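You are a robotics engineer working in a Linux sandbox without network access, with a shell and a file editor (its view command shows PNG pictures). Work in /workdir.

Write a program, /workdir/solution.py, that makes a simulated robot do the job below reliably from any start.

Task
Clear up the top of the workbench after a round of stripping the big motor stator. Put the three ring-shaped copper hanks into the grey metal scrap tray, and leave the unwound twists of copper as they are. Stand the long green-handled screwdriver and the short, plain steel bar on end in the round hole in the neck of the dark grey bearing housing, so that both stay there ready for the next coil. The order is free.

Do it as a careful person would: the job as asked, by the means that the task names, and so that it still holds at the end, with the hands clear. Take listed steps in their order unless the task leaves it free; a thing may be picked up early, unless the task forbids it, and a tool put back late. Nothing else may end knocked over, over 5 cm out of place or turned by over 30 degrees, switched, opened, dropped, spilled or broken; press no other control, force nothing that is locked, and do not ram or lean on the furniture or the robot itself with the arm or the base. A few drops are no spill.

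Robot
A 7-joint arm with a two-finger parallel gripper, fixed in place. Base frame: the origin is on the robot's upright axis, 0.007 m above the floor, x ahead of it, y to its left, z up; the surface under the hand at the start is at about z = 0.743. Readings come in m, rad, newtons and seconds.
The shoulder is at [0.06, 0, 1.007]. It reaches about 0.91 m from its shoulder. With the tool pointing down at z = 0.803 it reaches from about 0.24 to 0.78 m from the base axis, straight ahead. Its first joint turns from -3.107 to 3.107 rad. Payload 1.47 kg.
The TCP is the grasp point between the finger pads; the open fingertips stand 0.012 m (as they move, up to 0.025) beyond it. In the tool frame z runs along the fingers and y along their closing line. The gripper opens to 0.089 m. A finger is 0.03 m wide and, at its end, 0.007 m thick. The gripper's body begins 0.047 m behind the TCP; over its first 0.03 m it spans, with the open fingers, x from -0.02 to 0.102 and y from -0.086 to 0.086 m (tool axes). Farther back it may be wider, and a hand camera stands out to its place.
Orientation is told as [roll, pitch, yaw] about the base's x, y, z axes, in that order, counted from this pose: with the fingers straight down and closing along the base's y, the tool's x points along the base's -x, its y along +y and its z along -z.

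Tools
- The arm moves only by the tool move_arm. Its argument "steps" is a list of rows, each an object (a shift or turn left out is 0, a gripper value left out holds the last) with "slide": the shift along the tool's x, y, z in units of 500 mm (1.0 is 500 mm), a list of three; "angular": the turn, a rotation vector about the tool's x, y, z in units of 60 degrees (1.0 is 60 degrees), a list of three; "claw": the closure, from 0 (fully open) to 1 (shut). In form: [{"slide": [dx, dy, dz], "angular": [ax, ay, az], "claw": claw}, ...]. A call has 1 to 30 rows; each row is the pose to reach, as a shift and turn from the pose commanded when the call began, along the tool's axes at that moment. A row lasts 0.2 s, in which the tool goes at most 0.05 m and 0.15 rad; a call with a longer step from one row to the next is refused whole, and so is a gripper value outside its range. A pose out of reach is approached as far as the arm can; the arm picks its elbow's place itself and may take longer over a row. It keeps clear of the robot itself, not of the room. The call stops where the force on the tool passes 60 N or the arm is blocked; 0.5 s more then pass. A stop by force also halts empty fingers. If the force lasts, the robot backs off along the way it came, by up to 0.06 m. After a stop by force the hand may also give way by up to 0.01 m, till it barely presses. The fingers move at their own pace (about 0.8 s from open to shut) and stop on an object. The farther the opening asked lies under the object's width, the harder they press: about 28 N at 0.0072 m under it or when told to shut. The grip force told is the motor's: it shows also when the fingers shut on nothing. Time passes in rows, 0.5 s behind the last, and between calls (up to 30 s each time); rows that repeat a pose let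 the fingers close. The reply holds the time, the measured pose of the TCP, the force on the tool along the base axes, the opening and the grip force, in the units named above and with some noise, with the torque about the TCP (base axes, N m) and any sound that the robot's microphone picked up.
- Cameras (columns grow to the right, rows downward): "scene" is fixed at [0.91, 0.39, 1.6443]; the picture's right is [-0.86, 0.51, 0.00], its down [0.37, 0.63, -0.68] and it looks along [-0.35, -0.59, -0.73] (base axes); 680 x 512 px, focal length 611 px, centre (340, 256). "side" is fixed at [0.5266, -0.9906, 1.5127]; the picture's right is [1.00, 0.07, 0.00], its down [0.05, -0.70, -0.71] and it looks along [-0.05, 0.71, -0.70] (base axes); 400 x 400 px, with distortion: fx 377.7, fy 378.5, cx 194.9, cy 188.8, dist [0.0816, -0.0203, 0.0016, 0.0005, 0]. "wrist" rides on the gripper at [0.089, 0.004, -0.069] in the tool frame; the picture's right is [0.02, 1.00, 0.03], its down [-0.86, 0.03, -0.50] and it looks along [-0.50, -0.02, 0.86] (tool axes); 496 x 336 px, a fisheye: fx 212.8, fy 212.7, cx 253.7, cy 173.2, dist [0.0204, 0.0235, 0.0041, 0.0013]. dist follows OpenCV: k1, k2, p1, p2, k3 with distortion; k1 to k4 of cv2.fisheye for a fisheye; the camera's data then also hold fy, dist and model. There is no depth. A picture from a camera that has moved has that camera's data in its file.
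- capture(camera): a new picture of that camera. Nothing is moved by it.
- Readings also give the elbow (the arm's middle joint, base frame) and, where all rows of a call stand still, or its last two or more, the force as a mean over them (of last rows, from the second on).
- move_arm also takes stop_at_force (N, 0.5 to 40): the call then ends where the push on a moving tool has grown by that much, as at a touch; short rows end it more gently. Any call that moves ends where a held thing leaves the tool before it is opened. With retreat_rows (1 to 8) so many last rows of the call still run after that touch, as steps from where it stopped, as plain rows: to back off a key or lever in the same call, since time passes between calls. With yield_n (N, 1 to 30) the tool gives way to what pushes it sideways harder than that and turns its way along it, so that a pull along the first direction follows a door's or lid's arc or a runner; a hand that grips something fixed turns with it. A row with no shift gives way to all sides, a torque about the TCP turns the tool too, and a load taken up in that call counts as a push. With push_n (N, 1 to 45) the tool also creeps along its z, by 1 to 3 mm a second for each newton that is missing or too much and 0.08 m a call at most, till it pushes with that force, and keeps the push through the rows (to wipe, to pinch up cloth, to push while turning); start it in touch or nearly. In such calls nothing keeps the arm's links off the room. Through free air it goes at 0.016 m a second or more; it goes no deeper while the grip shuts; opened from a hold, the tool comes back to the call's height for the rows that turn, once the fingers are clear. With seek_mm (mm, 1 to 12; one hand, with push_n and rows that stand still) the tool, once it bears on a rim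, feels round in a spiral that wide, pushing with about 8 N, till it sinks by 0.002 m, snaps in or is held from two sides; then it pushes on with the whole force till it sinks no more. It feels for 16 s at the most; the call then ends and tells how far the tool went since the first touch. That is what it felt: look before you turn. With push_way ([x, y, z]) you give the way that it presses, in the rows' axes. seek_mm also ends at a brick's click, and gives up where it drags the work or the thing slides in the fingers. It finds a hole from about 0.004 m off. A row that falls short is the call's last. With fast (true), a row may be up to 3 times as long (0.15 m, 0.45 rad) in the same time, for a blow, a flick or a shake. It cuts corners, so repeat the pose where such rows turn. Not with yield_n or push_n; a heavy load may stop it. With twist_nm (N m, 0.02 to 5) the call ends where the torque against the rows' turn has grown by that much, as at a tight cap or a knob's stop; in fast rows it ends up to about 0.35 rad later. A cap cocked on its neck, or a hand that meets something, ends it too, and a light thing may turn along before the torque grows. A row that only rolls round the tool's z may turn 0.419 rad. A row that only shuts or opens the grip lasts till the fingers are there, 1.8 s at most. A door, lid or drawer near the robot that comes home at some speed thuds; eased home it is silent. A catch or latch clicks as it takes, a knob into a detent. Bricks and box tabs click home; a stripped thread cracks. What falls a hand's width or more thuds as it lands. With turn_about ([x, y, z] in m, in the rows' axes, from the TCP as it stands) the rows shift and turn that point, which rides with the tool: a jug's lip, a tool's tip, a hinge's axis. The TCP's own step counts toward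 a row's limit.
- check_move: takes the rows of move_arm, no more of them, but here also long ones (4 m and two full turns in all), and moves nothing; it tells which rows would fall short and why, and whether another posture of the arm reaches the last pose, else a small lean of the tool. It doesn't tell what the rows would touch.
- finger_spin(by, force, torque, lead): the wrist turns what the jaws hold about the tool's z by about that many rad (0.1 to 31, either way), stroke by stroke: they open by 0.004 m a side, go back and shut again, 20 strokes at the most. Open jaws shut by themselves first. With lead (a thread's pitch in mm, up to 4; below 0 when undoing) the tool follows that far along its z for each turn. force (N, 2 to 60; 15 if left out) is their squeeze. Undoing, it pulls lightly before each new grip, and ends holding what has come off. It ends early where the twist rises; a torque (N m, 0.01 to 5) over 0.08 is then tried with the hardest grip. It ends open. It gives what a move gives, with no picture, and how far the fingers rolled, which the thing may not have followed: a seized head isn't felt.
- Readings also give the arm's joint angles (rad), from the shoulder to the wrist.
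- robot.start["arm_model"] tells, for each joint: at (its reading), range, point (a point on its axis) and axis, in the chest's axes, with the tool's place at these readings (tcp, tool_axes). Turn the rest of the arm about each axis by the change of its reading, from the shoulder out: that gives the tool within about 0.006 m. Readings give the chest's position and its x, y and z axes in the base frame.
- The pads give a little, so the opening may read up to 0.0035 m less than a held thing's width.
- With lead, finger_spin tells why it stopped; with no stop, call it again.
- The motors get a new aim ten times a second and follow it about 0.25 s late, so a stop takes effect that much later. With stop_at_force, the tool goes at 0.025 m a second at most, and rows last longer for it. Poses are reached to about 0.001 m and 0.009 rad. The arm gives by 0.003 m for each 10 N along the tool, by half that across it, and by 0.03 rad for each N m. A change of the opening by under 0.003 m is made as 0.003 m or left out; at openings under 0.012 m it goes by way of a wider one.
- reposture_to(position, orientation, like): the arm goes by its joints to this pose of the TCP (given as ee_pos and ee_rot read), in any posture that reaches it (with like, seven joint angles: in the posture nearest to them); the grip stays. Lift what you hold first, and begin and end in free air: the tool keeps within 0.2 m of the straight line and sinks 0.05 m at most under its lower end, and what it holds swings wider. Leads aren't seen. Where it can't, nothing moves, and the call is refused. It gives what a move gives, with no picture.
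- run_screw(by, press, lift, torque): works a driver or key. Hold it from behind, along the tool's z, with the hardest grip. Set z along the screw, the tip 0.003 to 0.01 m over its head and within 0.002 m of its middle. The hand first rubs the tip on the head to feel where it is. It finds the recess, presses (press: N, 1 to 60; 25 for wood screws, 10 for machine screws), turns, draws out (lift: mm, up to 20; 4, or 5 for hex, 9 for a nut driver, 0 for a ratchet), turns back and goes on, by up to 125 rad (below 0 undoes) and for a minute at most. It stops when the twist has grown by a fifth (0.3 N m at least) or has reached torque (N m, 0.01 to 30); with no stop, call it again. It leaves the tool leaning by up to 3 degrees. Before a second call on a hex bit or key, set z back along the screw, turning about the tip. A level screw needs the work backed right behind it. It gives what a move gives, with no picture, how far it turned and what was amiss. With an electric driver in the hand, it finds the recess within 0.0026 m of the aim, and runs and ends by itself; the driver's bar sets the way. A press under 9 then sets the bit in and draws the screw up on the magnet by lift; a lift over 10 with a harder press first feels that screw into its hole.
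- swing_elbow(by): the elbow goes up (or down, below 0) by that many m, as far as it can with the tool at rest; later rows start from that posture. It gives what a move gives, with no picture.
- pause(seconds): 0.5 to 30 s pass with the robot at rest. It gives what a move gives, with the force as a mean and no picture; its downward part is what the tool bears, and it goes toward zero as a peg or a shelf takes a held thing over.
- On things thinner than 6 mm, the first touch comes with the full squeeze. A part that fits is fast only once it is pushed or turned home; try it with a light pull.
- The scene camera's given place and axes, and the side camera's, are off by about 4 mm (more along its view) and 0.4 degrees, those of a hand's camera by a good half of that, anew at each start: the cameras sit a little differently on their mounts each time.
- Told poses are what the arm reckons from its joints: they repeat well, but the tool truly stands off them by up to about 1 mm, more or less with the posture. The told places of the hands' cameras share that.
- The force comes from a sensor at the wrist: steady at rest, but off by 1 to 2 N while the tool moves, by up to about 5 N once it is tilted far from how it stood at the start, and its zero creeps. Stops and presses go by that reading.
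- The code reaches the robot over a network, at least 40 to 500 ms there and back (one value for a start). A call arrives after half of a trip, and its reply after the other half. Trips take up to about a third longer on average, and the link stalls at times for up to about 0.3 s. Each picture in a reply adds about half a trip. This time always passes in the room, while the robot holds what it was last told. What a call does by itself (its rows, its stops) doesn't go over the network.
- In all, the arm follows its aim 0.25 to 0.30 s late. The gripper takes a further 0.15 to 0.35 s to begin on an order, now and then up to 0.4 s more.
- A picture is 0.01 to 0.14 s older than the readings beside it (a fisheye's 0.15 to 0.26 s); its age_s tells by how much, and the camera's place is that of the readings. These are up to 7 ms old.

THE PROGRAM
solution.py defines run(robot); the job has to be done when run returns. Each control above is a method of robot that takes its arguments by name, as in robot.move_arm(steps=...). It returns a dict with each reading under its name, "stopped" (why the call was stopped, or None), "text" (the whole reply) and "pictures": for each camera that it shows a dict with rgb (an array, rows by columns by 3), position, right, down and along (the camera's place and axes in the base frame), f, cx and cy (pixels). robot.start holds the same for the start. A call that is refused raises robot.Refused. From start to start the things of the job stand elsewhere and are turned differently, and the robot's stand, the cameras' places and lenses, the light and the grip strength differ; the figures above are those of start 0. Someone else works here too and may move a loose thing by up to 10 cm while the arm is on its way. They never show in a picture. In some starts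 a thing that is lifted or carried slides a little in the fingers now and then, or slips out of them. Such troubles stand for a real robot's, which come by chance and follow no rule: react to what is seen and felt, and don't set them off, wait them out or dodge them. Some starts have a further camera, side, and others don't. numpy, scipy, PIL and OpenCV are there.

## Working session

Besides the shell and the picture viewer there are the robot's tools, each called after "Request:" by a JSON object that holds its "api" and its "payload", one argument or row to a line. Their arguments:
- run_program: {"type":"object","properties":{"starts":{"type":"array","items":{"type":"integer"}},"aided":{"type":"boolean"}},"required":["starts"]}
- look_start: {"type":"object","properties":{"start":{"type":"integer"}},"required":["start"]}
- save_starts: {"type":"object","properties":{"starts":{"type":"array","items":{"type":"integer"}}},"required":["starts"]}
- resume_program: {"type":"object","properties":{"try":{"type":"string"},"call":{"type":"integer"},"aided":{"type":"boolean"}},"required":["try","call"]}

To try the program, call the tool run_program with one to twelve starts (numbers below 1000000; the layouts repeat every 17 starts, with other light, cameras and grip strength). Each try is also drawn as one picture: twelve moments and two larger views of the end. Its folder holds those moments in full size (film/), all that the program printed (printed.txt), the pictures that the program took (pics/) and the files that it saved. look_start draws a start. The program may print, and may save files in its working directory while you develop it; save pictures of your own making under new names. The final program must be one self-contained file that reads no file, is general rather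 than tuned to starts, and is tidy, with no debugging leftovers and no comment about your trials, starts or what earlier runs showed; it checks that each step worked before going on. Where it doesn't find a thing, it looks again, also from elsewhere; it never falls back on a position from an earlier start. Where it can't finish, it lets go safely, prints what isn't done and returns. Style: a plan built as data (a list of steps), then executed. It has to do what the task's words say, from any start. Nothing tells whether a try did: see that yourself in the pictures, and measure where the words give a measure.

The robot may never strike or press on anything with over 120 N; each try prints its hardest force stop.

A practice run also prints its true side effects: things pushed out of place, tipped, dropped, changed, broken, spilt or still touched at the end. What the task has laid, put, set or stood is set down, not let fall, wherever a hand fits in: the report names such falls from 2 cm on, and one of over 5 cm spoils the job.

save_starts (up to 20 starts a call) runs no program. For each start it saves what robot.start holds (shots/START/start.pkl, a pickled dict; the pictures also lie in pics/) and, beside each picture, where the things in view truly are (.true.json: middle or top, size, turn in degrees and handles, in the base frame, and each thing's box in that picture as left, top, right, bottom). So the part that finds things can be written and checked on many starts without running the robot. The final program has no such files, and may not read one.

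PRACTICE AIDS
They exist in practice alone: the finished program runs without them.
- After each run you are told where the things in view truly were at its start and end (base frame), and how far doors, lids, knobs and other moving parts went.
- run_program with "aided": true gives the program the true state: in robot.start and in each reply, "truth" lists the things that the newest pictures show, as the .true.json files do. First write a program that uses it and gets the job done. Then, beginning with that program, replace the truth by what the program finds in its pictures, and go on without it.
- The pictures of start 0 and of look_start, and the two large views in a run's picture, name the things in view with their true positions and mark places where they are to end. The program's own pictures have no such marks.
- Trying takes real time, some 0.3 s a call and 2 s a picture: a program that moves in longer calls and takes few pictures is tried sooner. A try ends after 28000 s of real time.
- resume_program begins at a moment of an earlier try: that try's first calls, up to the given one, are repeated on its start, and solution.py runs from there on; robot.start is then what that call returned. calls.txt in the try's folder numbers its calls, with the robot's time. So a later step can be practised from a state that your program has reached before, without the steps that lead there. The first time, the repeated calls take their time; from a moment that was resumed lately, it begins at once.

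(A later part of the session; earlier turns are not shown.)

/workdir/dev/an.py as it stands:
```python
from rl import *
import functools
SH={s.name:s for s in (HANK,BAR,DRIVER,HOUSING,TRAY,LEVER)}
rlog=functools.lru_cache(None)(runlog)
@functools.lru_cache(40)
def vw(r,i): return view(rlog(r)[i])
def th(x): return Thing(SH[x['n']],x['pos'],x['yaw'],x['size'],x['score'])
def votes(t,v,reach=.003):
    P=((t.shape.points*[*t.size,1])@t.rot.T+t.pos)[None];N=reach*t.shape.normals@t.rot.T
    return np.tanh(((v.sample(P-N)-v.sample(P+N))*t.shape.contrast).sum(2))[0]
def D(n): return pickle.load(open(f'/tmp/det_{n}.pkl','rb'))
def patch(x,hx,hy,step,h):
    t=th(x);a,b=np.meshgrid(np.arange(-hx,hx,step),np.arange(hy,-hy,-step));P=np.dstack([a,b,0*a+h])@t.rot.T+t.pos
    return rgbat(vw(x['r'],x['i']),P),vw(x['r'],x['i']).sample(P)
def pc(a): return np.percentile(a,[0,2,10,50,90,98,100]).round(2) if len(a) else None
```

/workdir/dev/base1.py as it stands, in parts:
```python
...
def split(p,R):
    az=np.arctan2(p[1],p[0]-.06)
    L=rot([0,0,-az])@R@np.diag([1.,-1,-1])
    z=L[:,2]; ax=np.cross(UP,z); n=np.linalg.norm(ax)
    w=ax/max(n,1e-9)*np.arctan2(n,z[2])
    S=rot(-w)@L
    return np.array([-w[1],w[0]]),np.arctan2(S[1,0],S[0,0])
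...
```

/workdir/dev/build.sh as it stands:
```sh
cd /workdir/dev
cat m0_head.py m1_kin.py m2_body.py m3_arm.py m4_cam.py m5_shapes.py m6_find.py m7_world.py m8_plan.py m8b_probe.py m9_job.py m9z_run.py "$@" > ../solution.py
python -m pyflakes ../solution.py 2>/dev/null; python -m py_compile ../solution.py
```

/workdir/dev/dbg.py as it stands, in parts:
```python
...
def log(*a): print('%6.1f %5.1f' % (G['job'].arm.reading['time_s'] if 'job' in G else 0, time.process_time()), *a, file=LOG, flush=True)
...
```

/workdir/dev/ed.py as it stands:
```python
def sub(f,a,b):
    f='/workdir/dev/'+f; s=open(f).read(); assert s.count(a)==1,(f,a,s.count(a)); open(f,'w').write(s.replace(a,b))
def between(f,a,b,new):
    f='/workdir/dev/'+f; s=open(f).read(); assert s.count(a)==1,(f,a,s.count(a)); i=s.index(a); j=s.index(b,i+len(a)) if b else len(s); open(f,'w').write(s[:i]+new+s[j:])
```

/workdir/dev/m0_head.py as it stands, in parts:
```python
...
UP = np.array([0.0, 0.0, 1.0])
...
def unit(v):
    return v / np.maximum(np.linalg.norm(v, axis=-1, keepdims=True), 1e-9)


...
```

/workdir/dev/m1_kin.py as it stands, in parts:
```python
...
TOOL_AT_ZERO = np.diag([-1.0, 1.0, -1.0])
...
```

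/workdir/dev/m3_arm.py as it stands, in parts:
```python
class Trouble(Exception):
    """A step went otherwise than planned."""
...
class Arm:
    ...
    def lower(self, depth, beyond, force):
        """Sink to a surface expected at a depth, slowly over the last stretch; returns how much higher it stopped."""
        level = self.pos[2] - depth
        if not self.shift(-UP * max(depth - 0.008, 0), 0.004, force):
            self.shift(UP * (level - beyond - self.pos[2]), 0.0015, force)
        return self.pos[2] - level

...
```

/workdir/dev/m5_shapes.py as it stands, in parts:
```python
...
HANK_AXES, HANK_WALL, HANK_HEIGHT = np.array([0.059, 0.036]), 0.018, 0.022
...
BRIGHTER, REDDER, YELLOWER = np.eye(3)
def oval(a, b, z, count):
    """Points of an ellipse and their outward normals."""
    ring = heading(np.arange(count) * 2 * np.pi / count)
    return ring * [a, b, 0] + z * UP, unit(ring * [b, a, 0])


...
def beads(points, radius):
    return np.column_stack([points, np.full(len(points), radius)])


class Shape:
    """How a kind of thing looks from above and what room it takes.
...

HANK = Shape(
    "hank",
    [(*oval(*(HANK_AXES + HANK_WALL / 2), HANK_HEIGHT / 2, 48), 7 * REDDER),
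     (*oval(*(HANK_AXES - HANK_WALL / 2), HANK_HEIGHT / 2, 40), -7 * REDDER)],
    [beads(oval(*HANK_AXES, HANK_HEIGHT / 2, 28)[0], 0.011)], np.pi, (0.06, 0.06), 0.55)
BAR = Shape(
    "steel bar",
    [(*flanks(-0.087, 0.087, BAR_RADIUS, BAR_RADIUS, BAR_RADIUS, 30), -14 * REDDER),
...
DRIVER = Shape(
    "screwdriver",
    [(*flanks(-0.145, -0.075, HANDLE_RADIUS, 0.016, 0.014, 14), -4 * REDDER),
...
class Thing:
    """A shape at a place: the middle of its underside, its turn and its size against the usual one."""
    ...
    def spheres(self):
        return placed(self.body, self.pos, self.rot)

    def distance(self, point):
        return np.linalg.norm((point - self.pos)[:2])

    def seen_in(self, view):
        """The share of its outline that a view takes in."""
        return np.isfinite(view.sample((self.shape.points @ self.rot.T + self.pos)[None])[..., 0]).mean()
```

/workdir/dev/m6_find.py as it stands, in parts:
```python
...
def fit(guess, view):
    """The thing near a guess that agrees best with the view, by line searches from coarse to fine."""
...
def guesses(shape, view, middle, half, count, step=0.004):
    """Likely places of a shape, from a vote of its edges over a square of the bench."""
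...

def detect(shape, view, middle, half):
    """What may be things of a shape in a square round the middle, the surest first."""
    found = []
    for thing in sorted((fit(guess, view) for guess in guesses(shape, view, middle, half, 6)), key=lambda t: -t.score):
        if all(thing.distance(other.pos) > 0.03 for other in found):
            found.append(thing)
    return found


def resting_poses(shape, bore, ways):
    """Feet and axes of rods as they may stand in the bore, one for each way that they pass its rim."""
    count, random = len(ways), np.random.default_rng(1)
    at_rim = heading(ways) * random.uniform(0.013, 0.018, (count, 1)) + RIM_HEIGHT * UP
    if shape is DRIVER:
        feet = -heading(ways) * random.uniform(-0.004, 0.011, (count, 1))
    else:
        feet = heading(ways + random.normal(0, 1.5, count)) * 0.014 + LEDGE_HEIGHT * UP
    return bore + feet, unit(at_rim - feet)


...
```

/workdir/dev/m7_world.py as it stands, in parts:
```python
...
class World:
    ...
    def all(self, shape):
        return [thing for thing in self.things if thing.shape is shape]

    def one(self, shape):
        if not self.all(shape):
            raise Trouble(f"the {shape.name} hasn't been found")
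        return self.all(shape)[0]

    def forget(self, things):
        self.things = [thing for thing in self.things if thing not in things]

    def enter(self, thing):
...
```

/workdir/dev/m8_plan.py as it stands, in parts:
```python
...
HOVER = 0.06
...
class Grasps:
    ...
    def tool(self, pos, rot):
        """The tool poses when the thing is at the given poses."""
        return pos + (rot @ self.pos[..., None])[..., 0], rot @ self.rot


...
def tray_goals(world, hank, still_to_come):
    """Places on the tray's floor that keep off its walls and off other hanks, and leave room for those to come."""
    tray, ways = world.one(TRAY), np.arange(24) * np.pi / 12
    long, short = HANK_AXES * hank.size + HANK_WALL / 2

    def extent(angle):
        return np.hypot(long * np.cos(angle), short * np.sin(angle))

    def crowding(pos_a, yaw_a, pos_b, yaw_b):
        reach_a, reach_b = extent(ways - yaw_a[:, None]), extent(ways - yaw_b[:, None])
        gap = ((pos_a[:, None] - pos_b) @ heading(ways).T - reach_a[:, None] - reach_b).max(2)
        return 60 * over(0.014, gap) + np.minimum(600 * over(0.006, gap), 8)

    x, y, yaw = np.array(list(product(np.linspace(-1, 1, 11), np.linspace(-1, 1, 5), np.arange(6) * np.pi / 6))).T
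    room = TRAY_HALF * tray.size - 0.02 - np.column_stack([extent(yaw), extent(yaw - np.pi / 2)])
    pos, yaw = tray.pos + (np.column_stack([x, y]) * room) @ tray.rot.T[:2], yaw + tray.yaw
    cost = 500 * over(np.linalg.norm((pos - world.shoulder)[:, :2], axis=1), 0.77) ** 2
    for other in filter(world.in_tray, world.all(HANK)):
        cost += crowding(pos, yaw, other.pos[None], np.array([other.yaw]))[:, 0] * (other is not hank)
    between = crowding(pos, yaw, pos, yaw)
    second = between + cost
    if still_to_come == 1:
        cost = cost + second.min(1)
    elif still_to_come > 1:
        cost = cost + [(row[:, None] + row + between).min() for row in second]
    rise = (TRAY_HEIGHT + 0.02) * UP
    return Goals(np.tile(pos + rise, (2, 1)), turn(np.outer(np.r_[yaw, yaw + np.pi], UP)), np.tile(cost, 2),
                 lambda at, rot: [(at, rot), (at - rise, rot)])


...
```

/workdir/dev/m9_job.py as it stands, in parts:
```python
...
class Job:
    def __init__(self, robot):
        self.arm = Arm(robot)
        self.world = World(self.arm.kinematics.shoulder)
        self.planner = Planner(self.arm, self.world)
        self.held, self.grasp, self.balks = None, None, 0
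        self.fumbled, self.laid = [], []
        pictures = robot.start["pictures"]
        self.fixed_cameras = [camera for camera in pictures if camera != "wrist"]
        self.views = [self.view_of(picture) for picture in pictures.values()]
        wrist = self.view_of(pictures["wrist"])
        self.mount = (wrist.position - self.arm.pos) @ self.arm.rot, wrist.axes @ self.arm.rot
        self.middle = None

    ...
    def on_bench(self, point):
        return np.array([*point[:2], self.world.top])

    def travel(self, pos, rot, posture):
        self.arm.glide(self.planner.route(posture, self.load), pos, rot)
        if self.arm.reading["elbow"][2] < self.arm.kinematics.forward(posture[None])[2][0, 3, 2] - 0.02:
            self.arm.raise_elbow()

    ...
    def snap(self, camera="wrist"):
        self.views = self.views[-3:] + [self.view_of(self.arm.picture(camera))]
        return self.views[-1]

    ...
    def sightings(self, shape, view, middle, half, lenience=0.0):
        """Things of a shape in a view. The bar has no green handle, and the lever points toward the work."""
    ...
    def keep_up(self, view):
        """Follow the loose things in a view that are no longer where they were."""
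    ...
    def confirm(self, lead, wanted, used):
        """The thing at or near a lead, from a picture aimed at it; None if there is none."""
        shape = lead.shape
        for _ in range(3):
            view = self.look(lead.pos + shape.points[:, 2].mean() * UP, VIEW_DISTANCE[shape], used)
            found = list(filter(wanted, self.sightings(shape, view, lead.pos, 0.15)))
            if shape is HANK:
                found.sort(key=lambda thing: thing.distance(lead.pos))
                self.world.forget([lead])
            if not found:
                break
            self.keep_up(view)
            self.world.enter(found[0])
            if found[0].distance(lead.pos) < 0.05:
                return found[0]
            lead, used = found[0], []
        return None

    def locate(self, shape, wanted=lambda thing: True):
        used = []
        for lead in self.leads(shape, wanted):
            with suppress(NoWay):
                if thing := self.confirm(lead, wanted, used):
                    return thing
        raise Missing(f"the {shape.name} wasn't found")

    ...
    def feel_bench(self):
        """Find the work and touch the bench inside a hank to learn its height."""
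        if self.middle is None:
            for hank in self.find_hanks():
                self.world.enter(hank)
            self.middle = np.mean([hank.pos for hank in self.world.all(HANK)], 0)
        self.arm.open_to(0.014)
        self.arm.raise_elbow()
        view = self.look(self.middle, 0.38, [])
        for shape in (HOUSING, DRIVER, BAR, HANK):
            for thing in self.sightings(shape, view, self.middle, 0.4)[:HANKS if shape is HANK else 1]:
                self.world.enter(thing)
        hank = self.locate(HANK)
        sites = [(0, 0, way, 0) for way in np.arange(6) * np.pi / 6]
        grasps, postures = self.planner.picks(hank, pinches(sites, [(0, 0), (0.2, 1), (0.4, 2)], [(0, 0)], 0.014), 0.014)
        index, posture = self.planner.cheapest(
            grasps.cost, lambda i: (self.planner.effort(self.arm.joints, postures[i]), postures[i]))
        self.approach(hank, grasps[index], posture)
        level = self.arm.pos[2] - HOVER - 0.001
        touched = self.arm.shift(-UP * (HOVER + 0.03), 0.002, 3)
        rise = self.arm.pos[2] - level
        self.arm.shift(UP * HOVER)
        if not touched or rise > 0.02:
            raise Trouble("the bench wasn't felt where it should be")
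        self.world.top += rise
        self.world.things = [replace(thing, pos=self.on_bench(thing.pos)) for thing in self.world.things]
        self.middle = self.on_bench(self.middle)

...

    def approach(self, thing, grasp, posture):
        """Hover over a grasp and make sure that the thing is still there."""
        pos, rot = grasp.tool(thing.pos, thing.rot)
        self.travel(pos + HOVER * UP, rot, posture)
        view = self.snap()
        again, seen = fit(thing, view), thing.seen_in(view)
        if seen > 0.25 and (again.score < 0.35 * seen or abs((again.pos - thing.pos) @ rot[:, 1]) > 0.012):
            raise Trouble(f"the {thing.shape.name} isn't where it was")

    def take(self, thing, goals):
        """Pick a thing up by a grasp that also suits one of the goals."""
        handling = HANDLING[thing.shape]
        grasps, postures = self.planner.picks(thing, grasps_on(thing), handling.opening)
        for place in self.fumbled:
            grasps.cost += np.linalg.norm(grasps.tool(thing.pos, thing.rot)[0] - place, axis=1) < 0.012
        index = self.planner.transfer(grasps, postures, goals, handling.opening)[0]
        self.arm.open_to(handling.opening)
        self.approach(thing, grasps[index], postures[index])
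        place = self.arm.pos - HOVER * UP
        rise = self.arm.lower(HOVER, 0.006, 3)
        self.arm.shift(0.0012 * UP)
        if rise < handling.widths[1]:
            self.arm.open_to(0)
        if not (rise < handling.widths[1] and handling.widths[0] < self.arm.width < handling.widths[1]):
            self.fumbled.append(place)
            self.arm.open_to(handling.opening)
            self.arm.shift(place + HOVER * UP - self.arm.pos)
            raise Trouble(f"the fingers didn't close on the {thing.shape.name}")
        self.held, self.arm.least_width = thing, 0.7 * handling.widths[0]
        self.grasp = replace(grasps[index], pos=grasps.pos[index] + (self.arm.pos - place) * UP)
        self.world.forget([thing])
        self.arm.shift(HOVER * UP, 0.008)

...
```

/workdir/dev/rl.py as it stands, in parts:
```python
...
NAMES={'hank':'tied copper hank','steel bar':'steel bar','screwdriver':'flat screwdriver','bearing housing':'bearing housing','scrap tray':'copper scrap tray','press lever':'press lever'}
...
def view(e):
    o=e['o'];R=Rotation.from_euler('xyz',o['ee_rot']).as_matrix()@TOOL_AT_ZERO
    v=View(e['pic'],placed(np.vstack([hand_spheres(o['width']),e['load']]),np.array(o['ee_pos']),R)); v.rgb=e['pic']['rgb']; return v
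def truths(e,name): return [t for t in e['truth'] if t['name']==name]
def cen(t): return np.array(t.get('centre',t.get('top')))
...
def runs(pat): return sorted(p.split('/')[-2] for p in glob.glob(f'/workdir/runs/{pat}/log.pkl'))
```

View /workdir/pics/v.png

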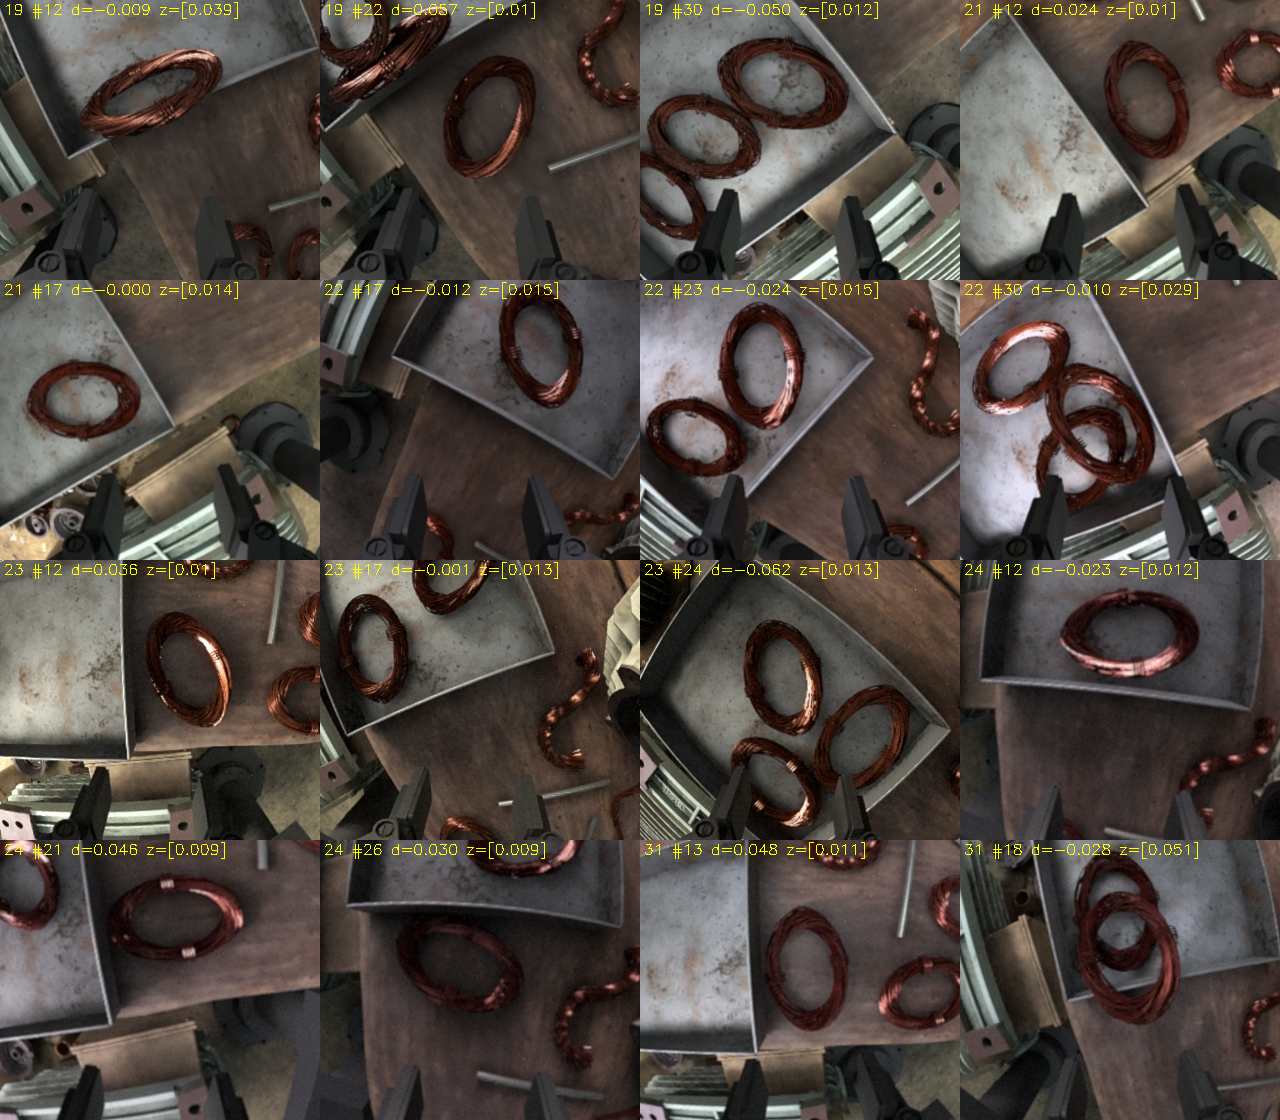

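```bash
cd /workdir/dev; cat > hv.py <<'E'
from an import *
rnd=np.random.default_rng(0);out=[]
for r in runs('02[246]*')+['025_start17','025_start18','025_start20']:
    for i,e in enumerate(rlog(r)):
        p=np.array(e['o']['ee_pos'])
        if e['cam']!='wrist' or p[2]-e['top']>.1 or e['o']['width']<.02 or len(e['load']): continue
        v=view(e);R=Rotation.from_euler('xyz',e['o']['ee_rot']).as_matrix()@TOOL_AT_ZERO
        T=[Thing(SH[n],a,b,c) for n,a,b,c in e['things'] if n in (('hank',) if e['o']['width']>.045 else ('steel bar','screwdriver'))]
        t=min(T,key=lambda t:np.linalg.norm((t.spheres[:,:3]-p)[:,:2],axis=1).min())
        tr=[np.linalg.norm((cen(x)-t.pos)[:2]) for x in truths(e,NAMES[t.shape.name])]
        def test(t):
            F=[fit(replace(t,pos=t.pos+d*unit(R[:,0]*[1,1,0])),v) for d in (0,.03,-.03,.06,-.06)]
            g=F[0];far=[f.score for f in F if f.distance(t.pos)>.018]
            return t.seen_in(v),g.score,(g.pos-t.pos)@R[:,0],(g.pos-t.pos)@R[:,1],max(far+[0])-g.score
        out.append((t.shape.name,min(tr+[1]),test(t),[test(replace(t,pos=t.pos+d*unit(R[:,0]*[1,1,0]))) for d in (.032,-.032)],r,i))
    rlog.cache_clear()
for n in ('hank','steel bar','screwdriver'):
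    A=np.array([o[2] for o in out if o[0]==n and o[1]<.012]);print(n,len(A))
    for k,name in enumerate(('seen','score','along','across','gain')): print('  ',name,np.percentile(A[:,k],[0,5,50,95,100]))
    for s in (0,1):
        B=np.array([o[3][s] for o in out if o[0]==n and o[1]<.012]);print('   shifted',s,'ratio',np.percentile(B[:,1]/B[:,0],[0,10,50,90,100]),'along',np.percentile(abs(B[:,2]),[0,10,50,90,100]),'gain',np.percentile(B[:,4],[0,10,50,90,100]))
print([(o[0],round(o[1],3),np.round(o[2],3).tolist(),o[4],o[5]) for o in out if o[1]>=.012])
E
python hv.py
```

```text
hank 77
   seen [0.614 0.702 0.841 0.966 1.   ]
   score [0.281 0.548 0.696 0.811 0.86 ]
   along [-0.01  -0.006 -0.     0.005  0.009]
   across [-0.005 -0.003  0.001  0.003  0.01 ]
   gain [-0.721 -0.672 -0.558 -0.31   0.036]
   shifted 0 ratio [0.028 0.059 0.171 0.785 0.866] along [0.    0.001 0.01  0.028 0.036] gain [-0.038  0.006  0.493  0.67   0.813]
   shifted 1 ratio [0.037 0.115 0.287 0.972 1.193] along [0.    0.002 0.011 0.03  0.035] gain [0.    0.    0.48  0.655 0.765]
steel bar 38
   seen [0.    0.268 1.    1.    1.   ]
   score [0.    0.262 0.898 0.976 0.984]
   along [-0.009 -0.009 -0.002  0.002  0.005]
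   across [-0.01  -0.009 -0.     0.004  0.01 ]
   gain [-0.796 -0.752 -0.249  0.036  0.123]
   shifted 0 ratio [nan nan nan nan nan] along [0.    0.001 0.008 0.033 0.038] gain [-0.025  0.     0.204  0.761  0.89 ]
   shifted 1 ratio [0.051 0.167 0.648 0.965 1.23 ] along [0.    0.004 0.01  0.029 0.031] gain [0.    0.    0.238 0.723 0.868]
screwdriver 15
   seen [0.667 0.71  0.896 0.958 0.958]
   score [0.627 0.671 0.789 0.871 0.879]
   along [-0.016 -0.015 -0.002  0.002  0.004]
   across [-0.004 -0.004  0.001  0.004  0.005]
   gain [-0.212 -0.185 -0.121  0.049  0.059]
   shifted 0 ratio [0.767 0.872 0.979 1.014 1.029] along [0.002 0.025 0.03  0.034 0.034] gain [0.    0.    0.015 0.066 0.173]
   shifted 1 ratio [0.691 0.785 0.825 0.847 0.866] along [0.005 0.008 0.017 0.023 0.024] gain [-0.06  -0.037  0.009  0.048  0.057]
[('screwdriver', 1, [0.906, 0.717, -0.006, -0.002, -0.072], '022_start10', 23), ('hank', 1, [0.75, 0.668, -0.0, 0.002, -0.604], '024_start13', 24), ('hank', 1, [0.932, 0.78, -0.001, 0.004, -0.616], '024_start14', 18), ('hank', np.float64(0.027), [0.841, 0.797, 0.025, 0.015, 0.005], '024_start15', 11), ('hank', 1, [0.739, 0.672, 0.001, -0.0, -0.582], '026_start22', 22), ('hank', 1, [0.875, 0.694, 0.005, 0.0, -0.552], '026_start31', 21), ('hank', np.float64(0.012), [0.841, 0.278, -0.01, 0.007, 0.013], '026_start31', 50), ('hank', np.float64(0.014), [0.83, 0.417, -0.01, 0.001, -0.247], '026_start31', 63), ('hank', np.float64(0.021), [0.693, 0.256, 0.003, -0.002, 0.138], '025_start20', 29)]/workdir/dev/hv.py:21: RuntimeWarning: invalid value encountered in divide
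  B=np.array([o[3][s] for o in out if o[0]==n and o[1]<.012]);print('   shifted',s,'ratio',np.percentile(B[:,1]/B[:,0],[0,10,50,90,100]),'along',np.percentile(abs(B[:,2]),[0,10,50,90,100]),'gain',np.percentile(B[:,4],[0,10,50,90,100]))
```

```bash
cd /workdir/dev; cat > pp.py <<'E'
from an import *
import copy
P=copy.copy(HANK);P.stretch=np.array([.15,.35]);P.needed=.5
rows=[];I=[]
for r in runs('02[56]*')+runs('024*'):
    L=open(f'/workdir/runs/{r}/log.txt').read().split('\n')
    for a,b in zip(L,L[1:]):
        if 'PICTURE' in a and 'sightings [hank' in b and '0.1500]' in b:
            i=int(a.split()[3]);e=rlog(r)[i];v=view(e)
            if e['step']=='the bench found' or not e['truth']: continue
            mid=np.array([float(x) for x in b.split('[')[2].split(']')[0].split()]);T=[cen(t) for t in truths(e,'tied copper hank')]
            F=detect(HANK,v,mid,.15);G=detect(P,v,mid+HANK_HEIGHT*UP,.1)
            for t in T:
                if np.linalg.norm((t-mid)[:2])<.1:
                    f=max([x.score for x in F if x.distance(t)<.02]+[0]);g=max([x for x in G if x.distance(t)<.02],key=lambda x:x.score,default=None)
                    rows.append((t[2]-e['top'],f,g.score if g else 0,r,i,g))
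            for g in G:
                if g.score>.5 and min([g.distance(t) for t in T]+[1])>.02: print('FALSE',r,i,'%.2f'%g.score,g.size,'%.3f'%min([g.distance(t) for t in T]+[1]))
    rlog.cache_clear()
A=np.array([x[:3] for x in rows]);flat=A[:,0]<.018
print('flat',flat.sum(),pc(A[flat,1]),'gain',pc(A[flat,2]-A[flat,1]))
for x in rows:
    if x[0]>=.018: print('%.3f %.2f %.2f'%x[:3],x[3],x[4],x[5] and x[5].size)
E
python pp.py
```

```text
FALSE 025_start18 18 0.50 [0.856 1.048] 0.140
FALSE 025_start24 44 0.50 [1.051 1.001] 0.095
FALSE 025_start31 41 0.51 [0.888 1.04 ] 0.216
FALSE 025_start31 48 0.52 [0.884 1.058] 0.217
FALSE 025_start31 76 0.53 [0.983 1.104] 0.220
FALSE 025_start31 84 0.51 [0.85  1.047] 0.229
FALSE 025_start31 93 0.52 [0.933 1.13 ] 0.219
FALSE 025_start31 107 0.51 [0.85  1.039] 0.227
FALSE 026_start23 22 0.50 [0.989 1.024] 0.034
FALSE 026_start31 32 0.60 [0.953 1.008] 0.024
FALSE 026_start31 37 0.70 [0.871 0.973] 0.033
FALSE 026_start31 37 0.61 [1.009 1.01 ] 0.022
FALSE 026_start31 52 0.61 [1.001 1.036] 0.022
FALSE 026_start31 65 0.61 [1.041 0.968] 0.023
FALSE 024_start11 1 0.54 [1.03  0.929] 0.031
FALSE 024_start11 13 0.54 [0.999 0.991] 0.021
flat 159 [0.   0.52 0.73 0.92 0.97 0.99 0.99] gain [-0.73 -0.64 -0.46  0.01  0.02  0.05  0.08]
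0.027 0.89 0.91 025_start17 21 [0.966 1.013]
0.022 0.82 0.84 025_start18 13 [0.88  0.946]
0.023 0.94 0.93 025_start18 26 [0.899 0.939]
0.032 0.45 0.69 025_start20 23 [1.037 1.039]
0.032 0.00 0.81 025_start20 25 [1.027 1.055]
0.032 0.00 0.63 025_start20 28 [1.03 0.93]
0.038 0.73 0.90 025_start31 19 [1.04  0.777]
0.033 0.65 0.72 025_start31 38 [0.978 1.048]
0.033 0.00 0.69 025_start31 49 [0.987 1.043]
0.033 0.73 0.72 025_start31 73 [1.02  1.043]
0.033 0.65 0.70 025_start31 77 [0.995 1.04 ]
0.033 0.44 0.74 025_start31 82 [0.947 1.015]
0.033 0.48 0.76 025_start31 85 [1.055 1.052]
0.033 0.00 0.76 025_start31 102 [1.063 1.032]
0.039 0.38 0.36 026_start19 12 [1.022 0.975]
0.039 0.00 0.00 026_start19 22 None
0.024 0.85 0.87 026_start19 25 [0.873 0.989]
0.029 0.84 0.87 026_start22 30 [0.966 1.007]
0.028 0.72 0.65 026_start23 22 [0.95  0.948]
0.051 0.58 0.76 026_start31 18 [1.007 1.138]
0.051 0.52 0.80 026_start31 24 [0.994 1.165]
0.051 0.00 0.33 026_start31 32 [1.037 0.999]
0.051 0.57 0.62 026_start31 34 [1.071 1.078]
0.051 0.52 0.71 026_start31 36 [1.02  1.121]
0.051 0.00 0.35 026_start31 37 [1.045 1.006]
0.051 0.77 0.89 026_start31 41 [0.926 1.11 ]
0.051 0.54 0.76 026_start31 42 [1.001 1.176]
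0.051 0.60 0.67 026_start31 47 [0.876 1.073]
0.051 0.55 0.81 026_start31 49 [1.018 1.176]
0.051 0.53 0.74 026_start31 51 [1.024 1.191]
0.051 0.00 0.00 026_start31 52 None
0.051 0.77 0.86 026_start31 55 [0.938 1.087]
0.051 0.57 0.77 026_start31 56 [0.997 1.185]
0.051 0.00 0.48 026_start31 57 [1.017 1.117]
0.051 0.59 0.64 026_start31 62 [1.014 1.076]
0.048 0.53 0.87 026_start31 64 [0.983 1.177]
0.048 0.00 0.00 026_start31 65 None
0.048 0.82 0.88 026_start31 69 [0.956 1.079]
0.048 0.51 0.80 026_start31 70 [1.028 1.161]
0.048 0.50 0.52 026_start31 77 [1.024 0.957]
0.018 0.90 0.95 024_start12 1 [0.986 0.991]
0.021 0.88 0.91 024_start12 21 [0.956 1.016]
```

```bash
cd /workdir/dev; python - <<'E'
from ed import *
between('m5_shapes.py','HANK = Shape(','BAR = Shape(','''def ring_shape(axes, stretch):
    edges = [(*oval(*(axes + HANK_WALL / 2), HANK_HEIGHT / 2, 48), 7 * REDDER),
             (*oval(*(axes - HANK_WALL / 2), HANK_HEIGHT / 2, 40), -7 * REDDER)]
    return Shape("hank", edges, [beads(oval(*axes, HANK_HEIGHT / 2, 28)[0], 0.011)], np.pi, stretch, 0.55)


HANK = ring_shape(HANK_AXES, (0.06, 0.06))
''')
between('m6_find.py','def detect(','def resting_poses','''def distinct(things):
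    """The surest first, without those that repeat a surer one."""
    kept = []
    for thing in sorted(things, key=lambda thing: -thing.score):
        if all(thing.distance(other.pos) > 0.03 for other in kept):
            kept.append(thing)
    return kept


def detect(shape, view, middle, half):
    """What may be things of a shape in a square round the middle."""
    return distinct(fit(guess, view) for guess in guesses(shape, view, middle, half, 6))


def propped_hanks(view, middle):
    """Hanks that lie on something or lean against it, and so look larger or narrower from above."""
    return [replace(ring, shape=HANK, size=ring.size * squash, score=ring.score - 0.1) for squash in ([1, 1], [1, 0.6])
            for ring in detect(ring_shape(HANK_AXES * squash, (0.2, 0.3)), view, middle + HANK_HEIGHT * UP, 0.1)
            if ring.score - 0.1 > HANK.needed]


''')
sub('m9_job.py','''            found = list(filter(wanted, self.sightings(shape, view, lead.pos, 0.15)))
            if shape is HANK:
                found.sort(key=lambda thing: thing.distance(lead.pos))
                self.world.forget([lead])
            if not found:
                break
            self.keep_up(view)
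            self.world.enter(found[0])
            if found[0].distance(lead.pos) < 0.05:
                return found[0]
            lead, used = found[0], []
''','''            found = self.sightings(shape, view, lead.pos, 0.15)
            if shape is HANK:
                found = distinct(found + propped_hanks(view, self.on_bench(lead.pos)))
                found.sort(key=lambda hank: hank.distance(lead.pos))
                self.world.forget([lead])
            thing = next(filter(wanted, found), None)
            if thing is None:
                break
            self.keep_up(view)
            self.world.enter(thing)
            if thing.distance(lead.pos) < 0.05:
                return thing
            lead, used = thing, []
''')
sub('m9_job.py','''        if not touched or rise > 0.02:
''','''        if not touched or rise > 0.02 or self.locate(HANK).distance(hank.pos) > 0.012:
''')
between('m9_job.py','    def approach(','    def take(','''    def approach(self, thing, grasp, posture):
        """Hover over a grasp and make sure that the thing is still there, unless a second look has just found it there."""
        pos, rot = grasp.tool(thing.pos, thing.rot)
        self.travel(pos + HOVER * UP, rot, posture)
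        view = self.snap()
        along, across = unit(rot.T[:2] * [1, 1, 0])
        again = max((fit(replace(thing, pos=thing.pos + step * along), view) for step in (0, 0.035, -0.035)),
                    key=lambda other: other.score - 2 * other.distance(thing.pos))
        shift, seen = again.pos - thing.pos, thing.seen_in(view)
        moved = again.score < 0.35 * seen or abs(shift @ across) > 0.012 or abs(shift @ along) > 0.016
        if moved and seen > 0.25 and all(thing.distance(place) > 0.01 for place in self.doubted):
            self.doubted.append(thing.pos)
            raise Trouble(f"the {thing.shape.name} isn't where it was")

''')
sub('m9_job.py','self.fumbled, self.laid = [], []','self.doubted, self.fumbled, self.laid = [], [], []')
sub('m9_job.py','- place, axis=1) < 0.012','- place, axis=1) < 0.025')
sub('m9_job.py','self.arm.lower(HOVER, 0.006, 3)','self.arm.lower(HOVER, 0.016, 3)')
sub('m9_job.py','grasps.pos[index] + (self.arm.pos - place) * UP)','grasps.pos[index] + max(rise, 0) * UP)')
E
sed -i 's/G=detect(P,v,mid+HANK_HEIGHT\*UP,.1)/G=propped_hanks(v,mid)/' pp.py; python pp.py | grep -v '026_start31 [3-7][0-9] \[\|025_start31'
```

```text
FALSE 026_start31 24 0.56 [0.815 0.642] 0.035
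FALSE 026_start31 37 0.60 [0.871 0.973] 0.033
flat 159 [0.   0.52 0.73 0.92 0.97 0.99 0.99] gain [-0.95 -0.72 -0.31 -0.09 -0.08 -0.04  0.  ]
0.027 0.89 0.81 025_start17 21 [0.966 1.013]
0.022 0.82 0.74 025_start18 13 [0.88  0.946]
0.023 0.94 0.83 025_start18 26 [0.899 0.939]
0.032 0.45 0.59 025_start20 23 [1.037 1.039]
0.032 0.00 0.71 025_start20 25 [1.027 1.055]
0.032 0.00 0.00 025_start20 28 None
0.039 0.38 0.82 026_start19 12 [0.962 0.617]
0.039 0.00 0.00 026_start19 22 None
0.024 0.85 0.77 026_start19 25 [0.873 0.989]
0.029 0.84 0.77 026_start22 30 [0.966 1.007]
0.028 0.72 0.58 026_start23 22 [0.99  0.732]
0.051 0.58 0.66 026_start31 18 [1.007 1.138]
0.051 0.52 0.70 026_start31 24 [0.994 1.165]
0.051 0.00 0.00 026_start31 32 None
0.051 0.57 0.00 026_start31 34 None
0.051 0.00 0.00 026_start31 37 None
0.051 0.00 0.00 026_start31 52 None
0.051 0.00 0.00 026_start31 57 None
0.051 0.59 0.00 026_start31 62 None
0.048 0.00 0.00 026_start31 65 None
0.048 0.50 0.00 026_start31 77 None
0.018 0.90 0.85 024_start12 1 [0.986 0.991]
0.021 0.88 0.81 024_start12 21 [0.956 1.016]
```

```bash
cd /workdir/dev; python - <<'E'
from ed import *
sub('m8_plan.py','HANK_AXES * hank.size + HANK_WALL / 2','HANK_AXES * np.maximum(hank.size, 0.95) + HANK_WALL / 2')
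E
cat > f2.py <<'E'
FAULT = {'hank': 1, 'range': (0, 1), 'wall': (-0.035, 0.03)}
PLAN = PLAN[:9] + PLAN[-1:]
E
sh build.sh dbg.py f2.py
```

```text
(no output)
```

Request:
{"api": "run_program", "payload": {
  "starts": [31,19,25,26,28,29],
  "aided": true
}}

```text
start 31: the program ran to its end; ended at 358 s after 210 calls; force stops 0; side effects: hank was dropped, not set down; tied copper hank was let fall 6 cm into its place; picture: runs/027_start31/film.png
truly, at the start (base frame, m): tied copper hank middle [0.152, 0.596, 0.768], turned 43.0 degrees; copper scrap tray top [-0.02, 0.776, 0.76], turned -41.0 degrees; tied copper hank middle [0.226, 0.482, 0.768], turned -28.0 degrees; tied copper hank middle [0.356, 0.523, 0.768], turned -47.0 degrees; flat screwdriver middle [0.477, 0.468, 0.769], turned 114.0 degrees; bearing housing bore top [0.379, 0.372, 0.772], turned -32.0 degrees; steel bar middle [0.309, 0.615, 0.762], turned 37.0 degrees; press lever middle [0.565, 0.199, 0.936], turned to -0.0 degrees (shut 0.0, open 100.0); bearing housing middle [0.379, 0.372, 0.793], turned -32.0 degrees; 21 mm shim ring middle [0.564, 0.414, 0.759], turned -35.0 degrees; rubber sealing ring middle [0.58, 0.347, 0.759], turned -41.0 degrees; bolt and nut middle [0.599, 0.29, 0.776], turned 120.0 degrees; bolt and nut middle [0.583, 0.237, 0.774], turned 131.0 degrees; press ram middle [0.628, 0.123, 0.859], slid to -0.0 (shut 0.0, open 0.038); bolt and nut middle [0.631, 0.308, 0.765], turned -58.0 degrees; marker pen middle [0.66, 0.28, 0.765], turned -125.0 degrees
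truly, at the end (base frame, m): tied copper hank middle [0.076, 0.767, 0.771], turned 145.0 degrees; copper scrap tray top [-0.021, 0.777, 0.76], turned -41.0 degrees; tied copper hank middle [0.007, 0.688, 0.771], turned 141.0 degrees; tied copper hank middle [0.139, 0.668, 0.801], turned 33.0 degrees; flat screwdriver middle [0.477, 0.468, 0.769], turned 114.0 degrees; bearing housing bore top [0.379, 0.372, 0.772], turned -32.0 degrees; steel bar middle [0.309, 0.615, 0.762], turned 37.0 degrees; bearing housing middle [0.379, 0.372, 0.793], turned -32.0 degrees; half drawn copper coil middle [0.448, 0.692, 0.793]; pulled copper coil middle [0.254, 0.716, 0.766]; 21 mm shim ring middle [0.564, 0.414, 0.759], turned -35.0 degrees; press lever middle [0.565, 0.199, 0.936], turned to -0.0 degrees (shut 0.0, open 100.0); burnt copper coil middle [0.313, 0.912, 0.98]; burnt copper coil middle [0.442, 0.896, 1.003]; motor stator middle [0.409, 0.9, 0.966], turned -11.0 degrees; rubber sealing ring middle [0.58, 0.347, 0.759], turned -41.0 degrees
truly, parts that move: press lever turns from 0 (shut) to 100 (open) degrees: -0 at the start, -0 to -0 on the way, -0 at the end; press ram slides from 0 (shut) to 38 (open) mm: -0 at the start, -0 to -0 on the way, -0 at the end
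the bench found: the hank isn't where it was
1 of 3 hanks in the tray: injected slip
2 of 3 hanks in the tray: injected slip
3 of 3 hanks in the tray: injected slip
3 of 3 hanks in the tray: the fingers didn't close on the hank
3 of 3 hanks in the tray: the hank isn't where it was
3 of 3 hanks in the tray: the fingers didn't close on the hank
3 of 3 hanks in the tray: the fingers didn't close on the hank
3 of 3 hanks in the tray: the fingers didn't close on the hank
Not done: 3 of 3 hanks in the tray; the screwdriver standing in the housing; the steel bar standing in the housing
t=358 pics=41 cpu=29 top=0.7570

start 19: the program ran to its end; ended at 516 s after 235 calls; force stops 0; side effects: none; picture: runs/027_start19/film.png
truly, at the start (base frame, m): tied copper hank middle [0.674, -0.293, 0.754], turned -68.0 degrees; copper scrap tray top [0.858, -0.129, 0.745], turned -137.0 degrees; tied copper hank middle [0.553, -0.388, 0.754], turned -153.0 degrees; tied copper hank middle [0.576, -0.51, 0.754], turned -130.0 degrees; flat screwdriver middle [0.517, -0.613, 0.755], turned 17.0 degrees; bearing housing bore top [0.424, -0.507, 0.759], turned -135.0 degrees; steel bar middle [0.684, -0.463, 0.748], turned -59.0 degrees; bearing housing middle [0.424, -0.507, 0.779], turned -135.0 degrees
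truly, at the end (base frame, m): tied copper hank middle [0.753, -0.164, 0.756], turned -44.0 degrees; copper scrap tray top [0.856, -0.131, 0.745], turned -137.0 degrees; tied copper hank middle [0.863, -0.192, 0.756], turned -120.0 degrees; tied copper hank middle [0.859, -0.042, 0.756], turned 40.0 degrees; flat screwdriver middle [0.517, -0.613, 0.755], turned 17.0 degrees; steel bar middle [0.684, -0.463, 0.748], turned -59.0 degrees; bearing housing middle [0.424, -0.507, 0.779], turned -135.0 degrees; half drawn copper coil middle [0.745, -0.61, 0.779]; pulled copper coil middle [0.792, -0.42, 0.752]; press lever middle [0.243, -0.671, 0.922], turned to -0.0 degrees (shut 0.0, open 100.0); rubber sealing ring middle [0.387, -0.702, 0.745], turned -137.0 degrees; bolt and nut middle [0.31, -0.681, 0.762], turned 39.0 degrees; 21 mm shim ring middle [0.487, -0.751, 0.745], turned -173.0 degrees
truly, parts that move: press lever turns from 0 (shut) to 100 (open) degrees: -0 at the start, -0 to -0 on the way, -0 at the end
the bench found: the bench wasn't felt where it should be
1 of 3 hanks in the tray: injected slip
1 of 3 hanks in the tray: it has left the fingers
1 of 3 hanks in the tray: the fingers didn't close on the hank
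1 of 3 hanks in the tray: the fingers didn't close on the hank
2 of 3 hanks in the tray: injected slip
2 of 3 hanks in the tray: the fingers didn't close on the hank
2 of 3 hanks in the tray: the fingers didn't close on the hank
3 of 3 hanks in the tray: injected slip
Not done: the screwdriver standing in the housing; the steel bar standing in the housing
t=516 pics=43 cpu=29 top=0.7443

start 25: the program ran to its end; ended at 476 s after 296 calls; force stops 0; side effects: hank was dropped, not set down; tied copper hank was let fall 7 cm into its place; picture: runs/027_start25/film.png
truly, at the start (base frame, m): tied copper hank middle [0.57, 0.306, 0.757], turned -178.0 degrees; copper scrap tray top [0.617, 0.548, 0.748], turned -89.0 degrees; tied copper hank middle [0.533, 0.172, 0.757], turned -91.0 degrees; tied copper hank middle [0.673, 0.105, 0.757], turned -98.0 degrees; flat screwdriver middle [0.716, -0.027, 0.757], turned 65.0 degrees; steel bar middle [0.717, 0.196, 0.751], turned -11.0 degrees; press lever middle [0.58, -0.273, 0.925], turned to -0.0 degrees (shut 0.0, open 100.0); bearing housing middle [0.574, -0.025, 0.782], turned -99.0 degrees; press ram middle [0.564, -0.37, 0.847], slid to -0.0 (shut 0.0, open 0.038); bolt and nut middle [0.631, -0.23, 0.754], turned -115.0 degrees; bolt and nut middle [0.669, -0.237, 0.753], turned -110.0 degrees; rubber sealing ring middle [0.699, -0.185, 0.748], turned -89.0 degrees; bolt and nut middle [0.704, -0.249, 0.754], turned -106.0 degrees; marker pen middle [0.703, -0.289, 0.753], turned -173.0 degrees; hex nut middle [0.78, -0.147, 0.75], turned -45.0 degrees; 36 mm shim ring middle [0.747, -0.311, 0.747], turned -89.0 degrees
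truly, at the end (base frame, m): tied copper hank middle [0.587, 0.46, 0.76], turned 169.0 degrees; copper scrap tray top [0.617, 0.548, 0.748], turned -89.0 degrees; tied copper hank middle [0.59, 0.421, 0.777], turned 2.0 degrees; tied copper hank middle [0.566, 0.583, 0.76], turned 60.0 degrees; flat screwdriver middle [0.716, -0.027, 0.757], turned 65.0 degrees; bearing housing bore top [0.574, -0.025, 0.761], turned -99.0 degrees; steel bar middle [0.717, 0.196, 0.751], turned -11.0 degrees; pulled copper coil middle [0.756, 0.304, 0.754]; bearing housing middle [0.574, -0.025, 0.782], turned -99.0 degrees; half drawn copper coil middle [0.867, 0.144, 0.781]; burnt copper coil middle [0.941, 0.391, 0.969]; copper scrap tray middle [0.617, 0.548, 0.774], turned -89.0 degrees; burnt copper coil middle [0.929, 0.421, 0.906]; burnt copper coil middle [0.929, 0.412, 0.869]; motor stator middle [0.996, 0.312, 0.954], turned -59.0 degrees
truly, parts that move: press lever turns from 0 (shut) to 100 (open) degrees: -0 at the start, -0 to -0 on the way, -0 at the end; press ram slides from 0 (shut) to 38 (open) mm: -0 at the start, -0 to -0 on the way, -0 at the end
1 of 3 hanks in the tray: injected slip
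2 of 3 hanks in the tray: injected slip
3 of 3 hanks in the tray: not seen
3 of 3 hanks in the tray: the hank isn't where it was
3 of 3 hanks in the tray: not seen
3 of 3 hanks in the tray: not seen
3 of 3 hanks in the tray: the fingers didn't close on the hank
3 of 3 hanks in the tray: injected slip
Not done: 3 of 3 hanks in the tray; the screwdriver standing in the housing; the steel bar standing in the housing
t=476 pics=79 cpu=41 top=0.7450

start 26: the program ran to its end; ended at 495 s after 282 calls; force stops 0; side effects: scrap tray was pushed out of place; picture: runs/027_start26/film.png
truly, at the start (base frame, m): tied copper hank middle [0.553, 0.242, 0.768], turned -175.0 degrees; copper scrap tray top [0.561, 0.492, 0.759], turned -93.0 degrees; tied copper hank middle [0.518, 0.086, 0.768], turned -106.0 degrees; tied copper hank middle [0.628, 0.041, 0.768], turned -90.0 degrees; flat screwdriver middle [0.655, -0.097, 0.768], turned 66.0 degrees; bearing housing bore top [0.526, -0.083, 0.772], turned -80.0 degrees; steel bar middle [0.671, 0.132, 0.762], turned -15.0 degrees; copper scrap tray middle [0.561, 0.492, 0.784], turned -93.0 degrees
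truly, at the end (base frame, m): tied copper hank middle [0.663, 0.564, 0.771], turned 121.0 degrees; copper scrap tray top [0.723, 0.515, 0.759], turned -179.0 degrees; tied copper hank middle [0.61, 0.536, 0.786], turned -150.0 degrees; tied copper hank middle [0.628, 0.041, 0.768], turned -90.0 degrees; flat screwdriver middle [0.655, -0.097, 0.768], turned 66.0 degrees; bearing housing bore top [0.526, -0.083, 0.772], turned -80.0 degrees; steel bar middle [0.671, 0.132, 0.762], turned -15.0 degrees; pulled copper coil middle [0.718, 0.238, 0.765]; burnt copper coil middle [0.908, 0.312, 0.979]; burnt copper coil middle [0.899, 0.342, 0.917]; burnt copper coil middle [0.936, 0.268, 1.016]; burnt copper coil middle [0.898, 0.334, 0.88]; copper scrap tray middle [0.723, 0.515, 0.784], turned -179.0 degrees; burnt copper coil middle [0.905, 0.312, 0.848]; motor stator middle [0.958, 0.23, 0.965], turned -63.0 degrees; burnt copper coil middle [0.929, 0.288, 0.827]
truly, parts that move: press lever turns from 0 (shut) to 100 (open) degrees: -0 at the start, -0 to -0 on the way, -0 at the end
the press lever found: the press lever wasn't found
the press lever found: the press lever wasn't found
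1 of 3 hanks in the tray: injected slip
2 of 3 hanks in the tray: injected slip
2 of 3 hanks in the tray: the hank isn't where it was
2 of 3 hanks in the tray: the fingers didn't close on the hank
2 of 3 hanks in the tray: the fingers didn't close on the hank
2 of 3 hanks in the tray: the fingers didn't close on the hank
2 of 3 hanks in the tray: the hank didn't go down into the tray
3 of 3 hanks in the tray: the hank isn't where it was
3 of 3 hanks in the tray: injected slip
3 of 3 hanks in the tray: not seen
3 of 3 hanks in the tray: the fingers didn't close on the hank
3 of 3 hanks in the tray: the fingers didn't close on the hank
3 of 3 hanks in the tray: the fingers didn't close on the hank
Not done: 3 of 3 hanks in the tray; the screwdriver standing in the housing; the steel bar standing in the housing
t=495 pics=55 cpu=36 top=0.7565

start 28: the program ran to its end; ended at 367 s after 198 calls; force stops 0; side effects: tied copper hank was let fall 5 cm into its place; picture: runs/027_start28/film.png
truly, at the start (base frame, m): tied copper hank middle [0.704, 0.267, 0.754], turned -18.0 degrees; copper scrap tray top [0.704, 0.5, 0.745], turned -93.0 degrees; tied copper hank middle [0.665, 0.129, 0.754], turned -83.0 degrees; tied copper hank middle [0.779, 0.046, 0.754], turned -91.0 degrees; flat screwdriver middle [0.812, -0.082, 0.754], turned 61.0 degrees; steel bar middle [0.828, 0.14, 0.748], turned -15.0 degrees; press lever middle [0.659, -0.318, 0.922], turned to -0.0 degrees (shut 0.0, open 100.0); press ram middle [0.637, -0.414, 0.844], slid to -0.0 (shut 0.0, open 0.038)
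truly, at the end (base frame, m): tied copper hank middle [0.728, 0.42, 0.757], turned -119.0 degrees; copper scrap tray top [0.704, 0.503, 0.745], turned -92.0 degrees; tied copper hank middle [0.635, 0.479, 0.757], turned 80.0 degrees; tied copper hank middle [0.653, 0.594, 0.757], turned -27.0 degrees; flat screwdriver middle [0.812, -0.082, 0.754], turned 61.0 degrees; steel bar middle [0.828, 0.14, 0.748], turned -15.0 degrees; bearing housing middle [0.685, -0.077, 0.779], turned -78.0 degrees; pulled copper coil middle [0.875, 0.245, 0.751]; half drawn copper coil middle [0.975, 0.077, 0.778]; press lever middle [0.659, -0.318, 0.922], turned to -0.0 degrees (shut 0.0, open 100.0)
truly, parts that move: press lever turns from 0 (shut) to 100 (open) degrees: -0 at the start, -0 to -0 on the way, -0 at the end; press ram slides from 0 (shut) to 38 (open) mm: -0 at the start, -0 to -0 on the way, -0 at the end
1 of 3 hanks in the tray: injected slip
2 of 3 hanks in the tray: injected slip
3 of 3 hanks in the tray: injected slip
3 of 3 hanks in the tray: the fingers didn't close on the hank
3 of 3 hanks in the tray: the fingers didn't close on the hank
3 of 3 hanks in the tray: it has left the fingers
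Not done: the screwdriver standing in the housing; the steel bar standing in the housing
t=367 pics=36 cpu=26 top=0.7441

start 29: the program ran to its end; ended at 277 s after 159 calls; force stops 0; side effects: none; picture: runs/027_start29/film.png
truly, at the start (base frame, m): tied copper hank middle [0.612, -0.331, 0.768], turned -52.0 degrees; copper scrap tray top [0.808, -0.148, 0.758], turned -141.0 degrees; tied copper hank middle [0.471, -0.367, 0.768], turned -146.0 degrees; tied copper hank middle [0.512, -0.491, 0.768], turned -127.0 degrees; flat screwdriver middle [0.439, -0.602, 0.768], turned 17.0 degrees; steel bar middle [0.609, -0.468, 0.761], turned -63.0 degrees; press lever middle [0.153, -0.642, 0.935], turned to -0.0 degrees (shut 0.0, open 100.0); bearing housing middle [0.346, -0.502, 0.792], turned -137.0 degrees; bolt and nut middle [0.195, -0.662, 0.764], turned -147.0 degrees; press ram middle [0.067, -0.689, 0.858], slid to -0.0 (shut 0.0, open 0.038); rubber sealing ring middle [0.295, -0.684, 0.758], turned -141.0 degrees; bolt and nut middle [0.236, -0.692, 0.764], turned -163.0 degrees; bolt and nut middle [0.248, -0.726, 0.782], turned -129.0 degrees; marker pen middle [0.214, -0.75, 0.763], turned 134.0 degrees; hex nut middle [0.316, -0.757, 0.76], turned -149.0 degrees; 21 mm shim ring middle [0.397, -0.733, 0.757], turned -139.0 degrees
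truly, at the end (base frame, m): tied copper hank middle [0.689, -0.177, 0.771], turned -56.0 degrees; copper scrap tray top [0.805, -0.149, 0.758], turned -142.0 degrees; tied copper hank middle [0.819, -0.197, 0.771], turned -101.0 degrees; tied copper hank middle [0.815, -0.07, 0.771], turned 8.0 degrees; flat screwdriver middle [0.439, -0.602, 0.768], turned 17.0 degrees; bearing housing bore top [0.346, -0.502, 0.771], turned -137.0 degrees; steel bar middle [0.609, -0.468, 0.761], turned -63.0 degrees; pulled copper coil middle [0.719, -0.434, 0.764]; bearing housing middle [0.346, -0.502, 0.792], turned -137.0 degrees; burnt copper coil middle [0.9, -0.528, 0.979]; half drawn copper coil middle [0.659, -0.619, 0.791]; copper scrap tray middle [0.805, -0.149, 0.785], turned -142.0 degrees; burnt copper coil middle [0.885, -0.579, 1.015]; burnt copper coil middle [0.917, -0.501, 0.917]; burnt copper coil middle [0.91, -0.506, 0.879]; motor stator middle [0.871, -0.62, 0.965], turned -112.0 degrees
truly, parts that move: press lever turns from 0 (shut) to 100 (open) degrees: -0 at the start, -0 to -0 on the way, -0 at the end; press ram slides from 0 (shut) to 38 (open) mm: -0 at the start, -0 to -0 on the way, -0 at the end
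1 of 3 hanks in the tray: injected slip
2 of 3 hanks in the tray: injected slip
3 of 3 hanks in the tray: injected slip
Not done: the screwdriver standing in the housing; the steel bar standing in the housing
t=277 pics=31 cpu=23 top=0.7558
```

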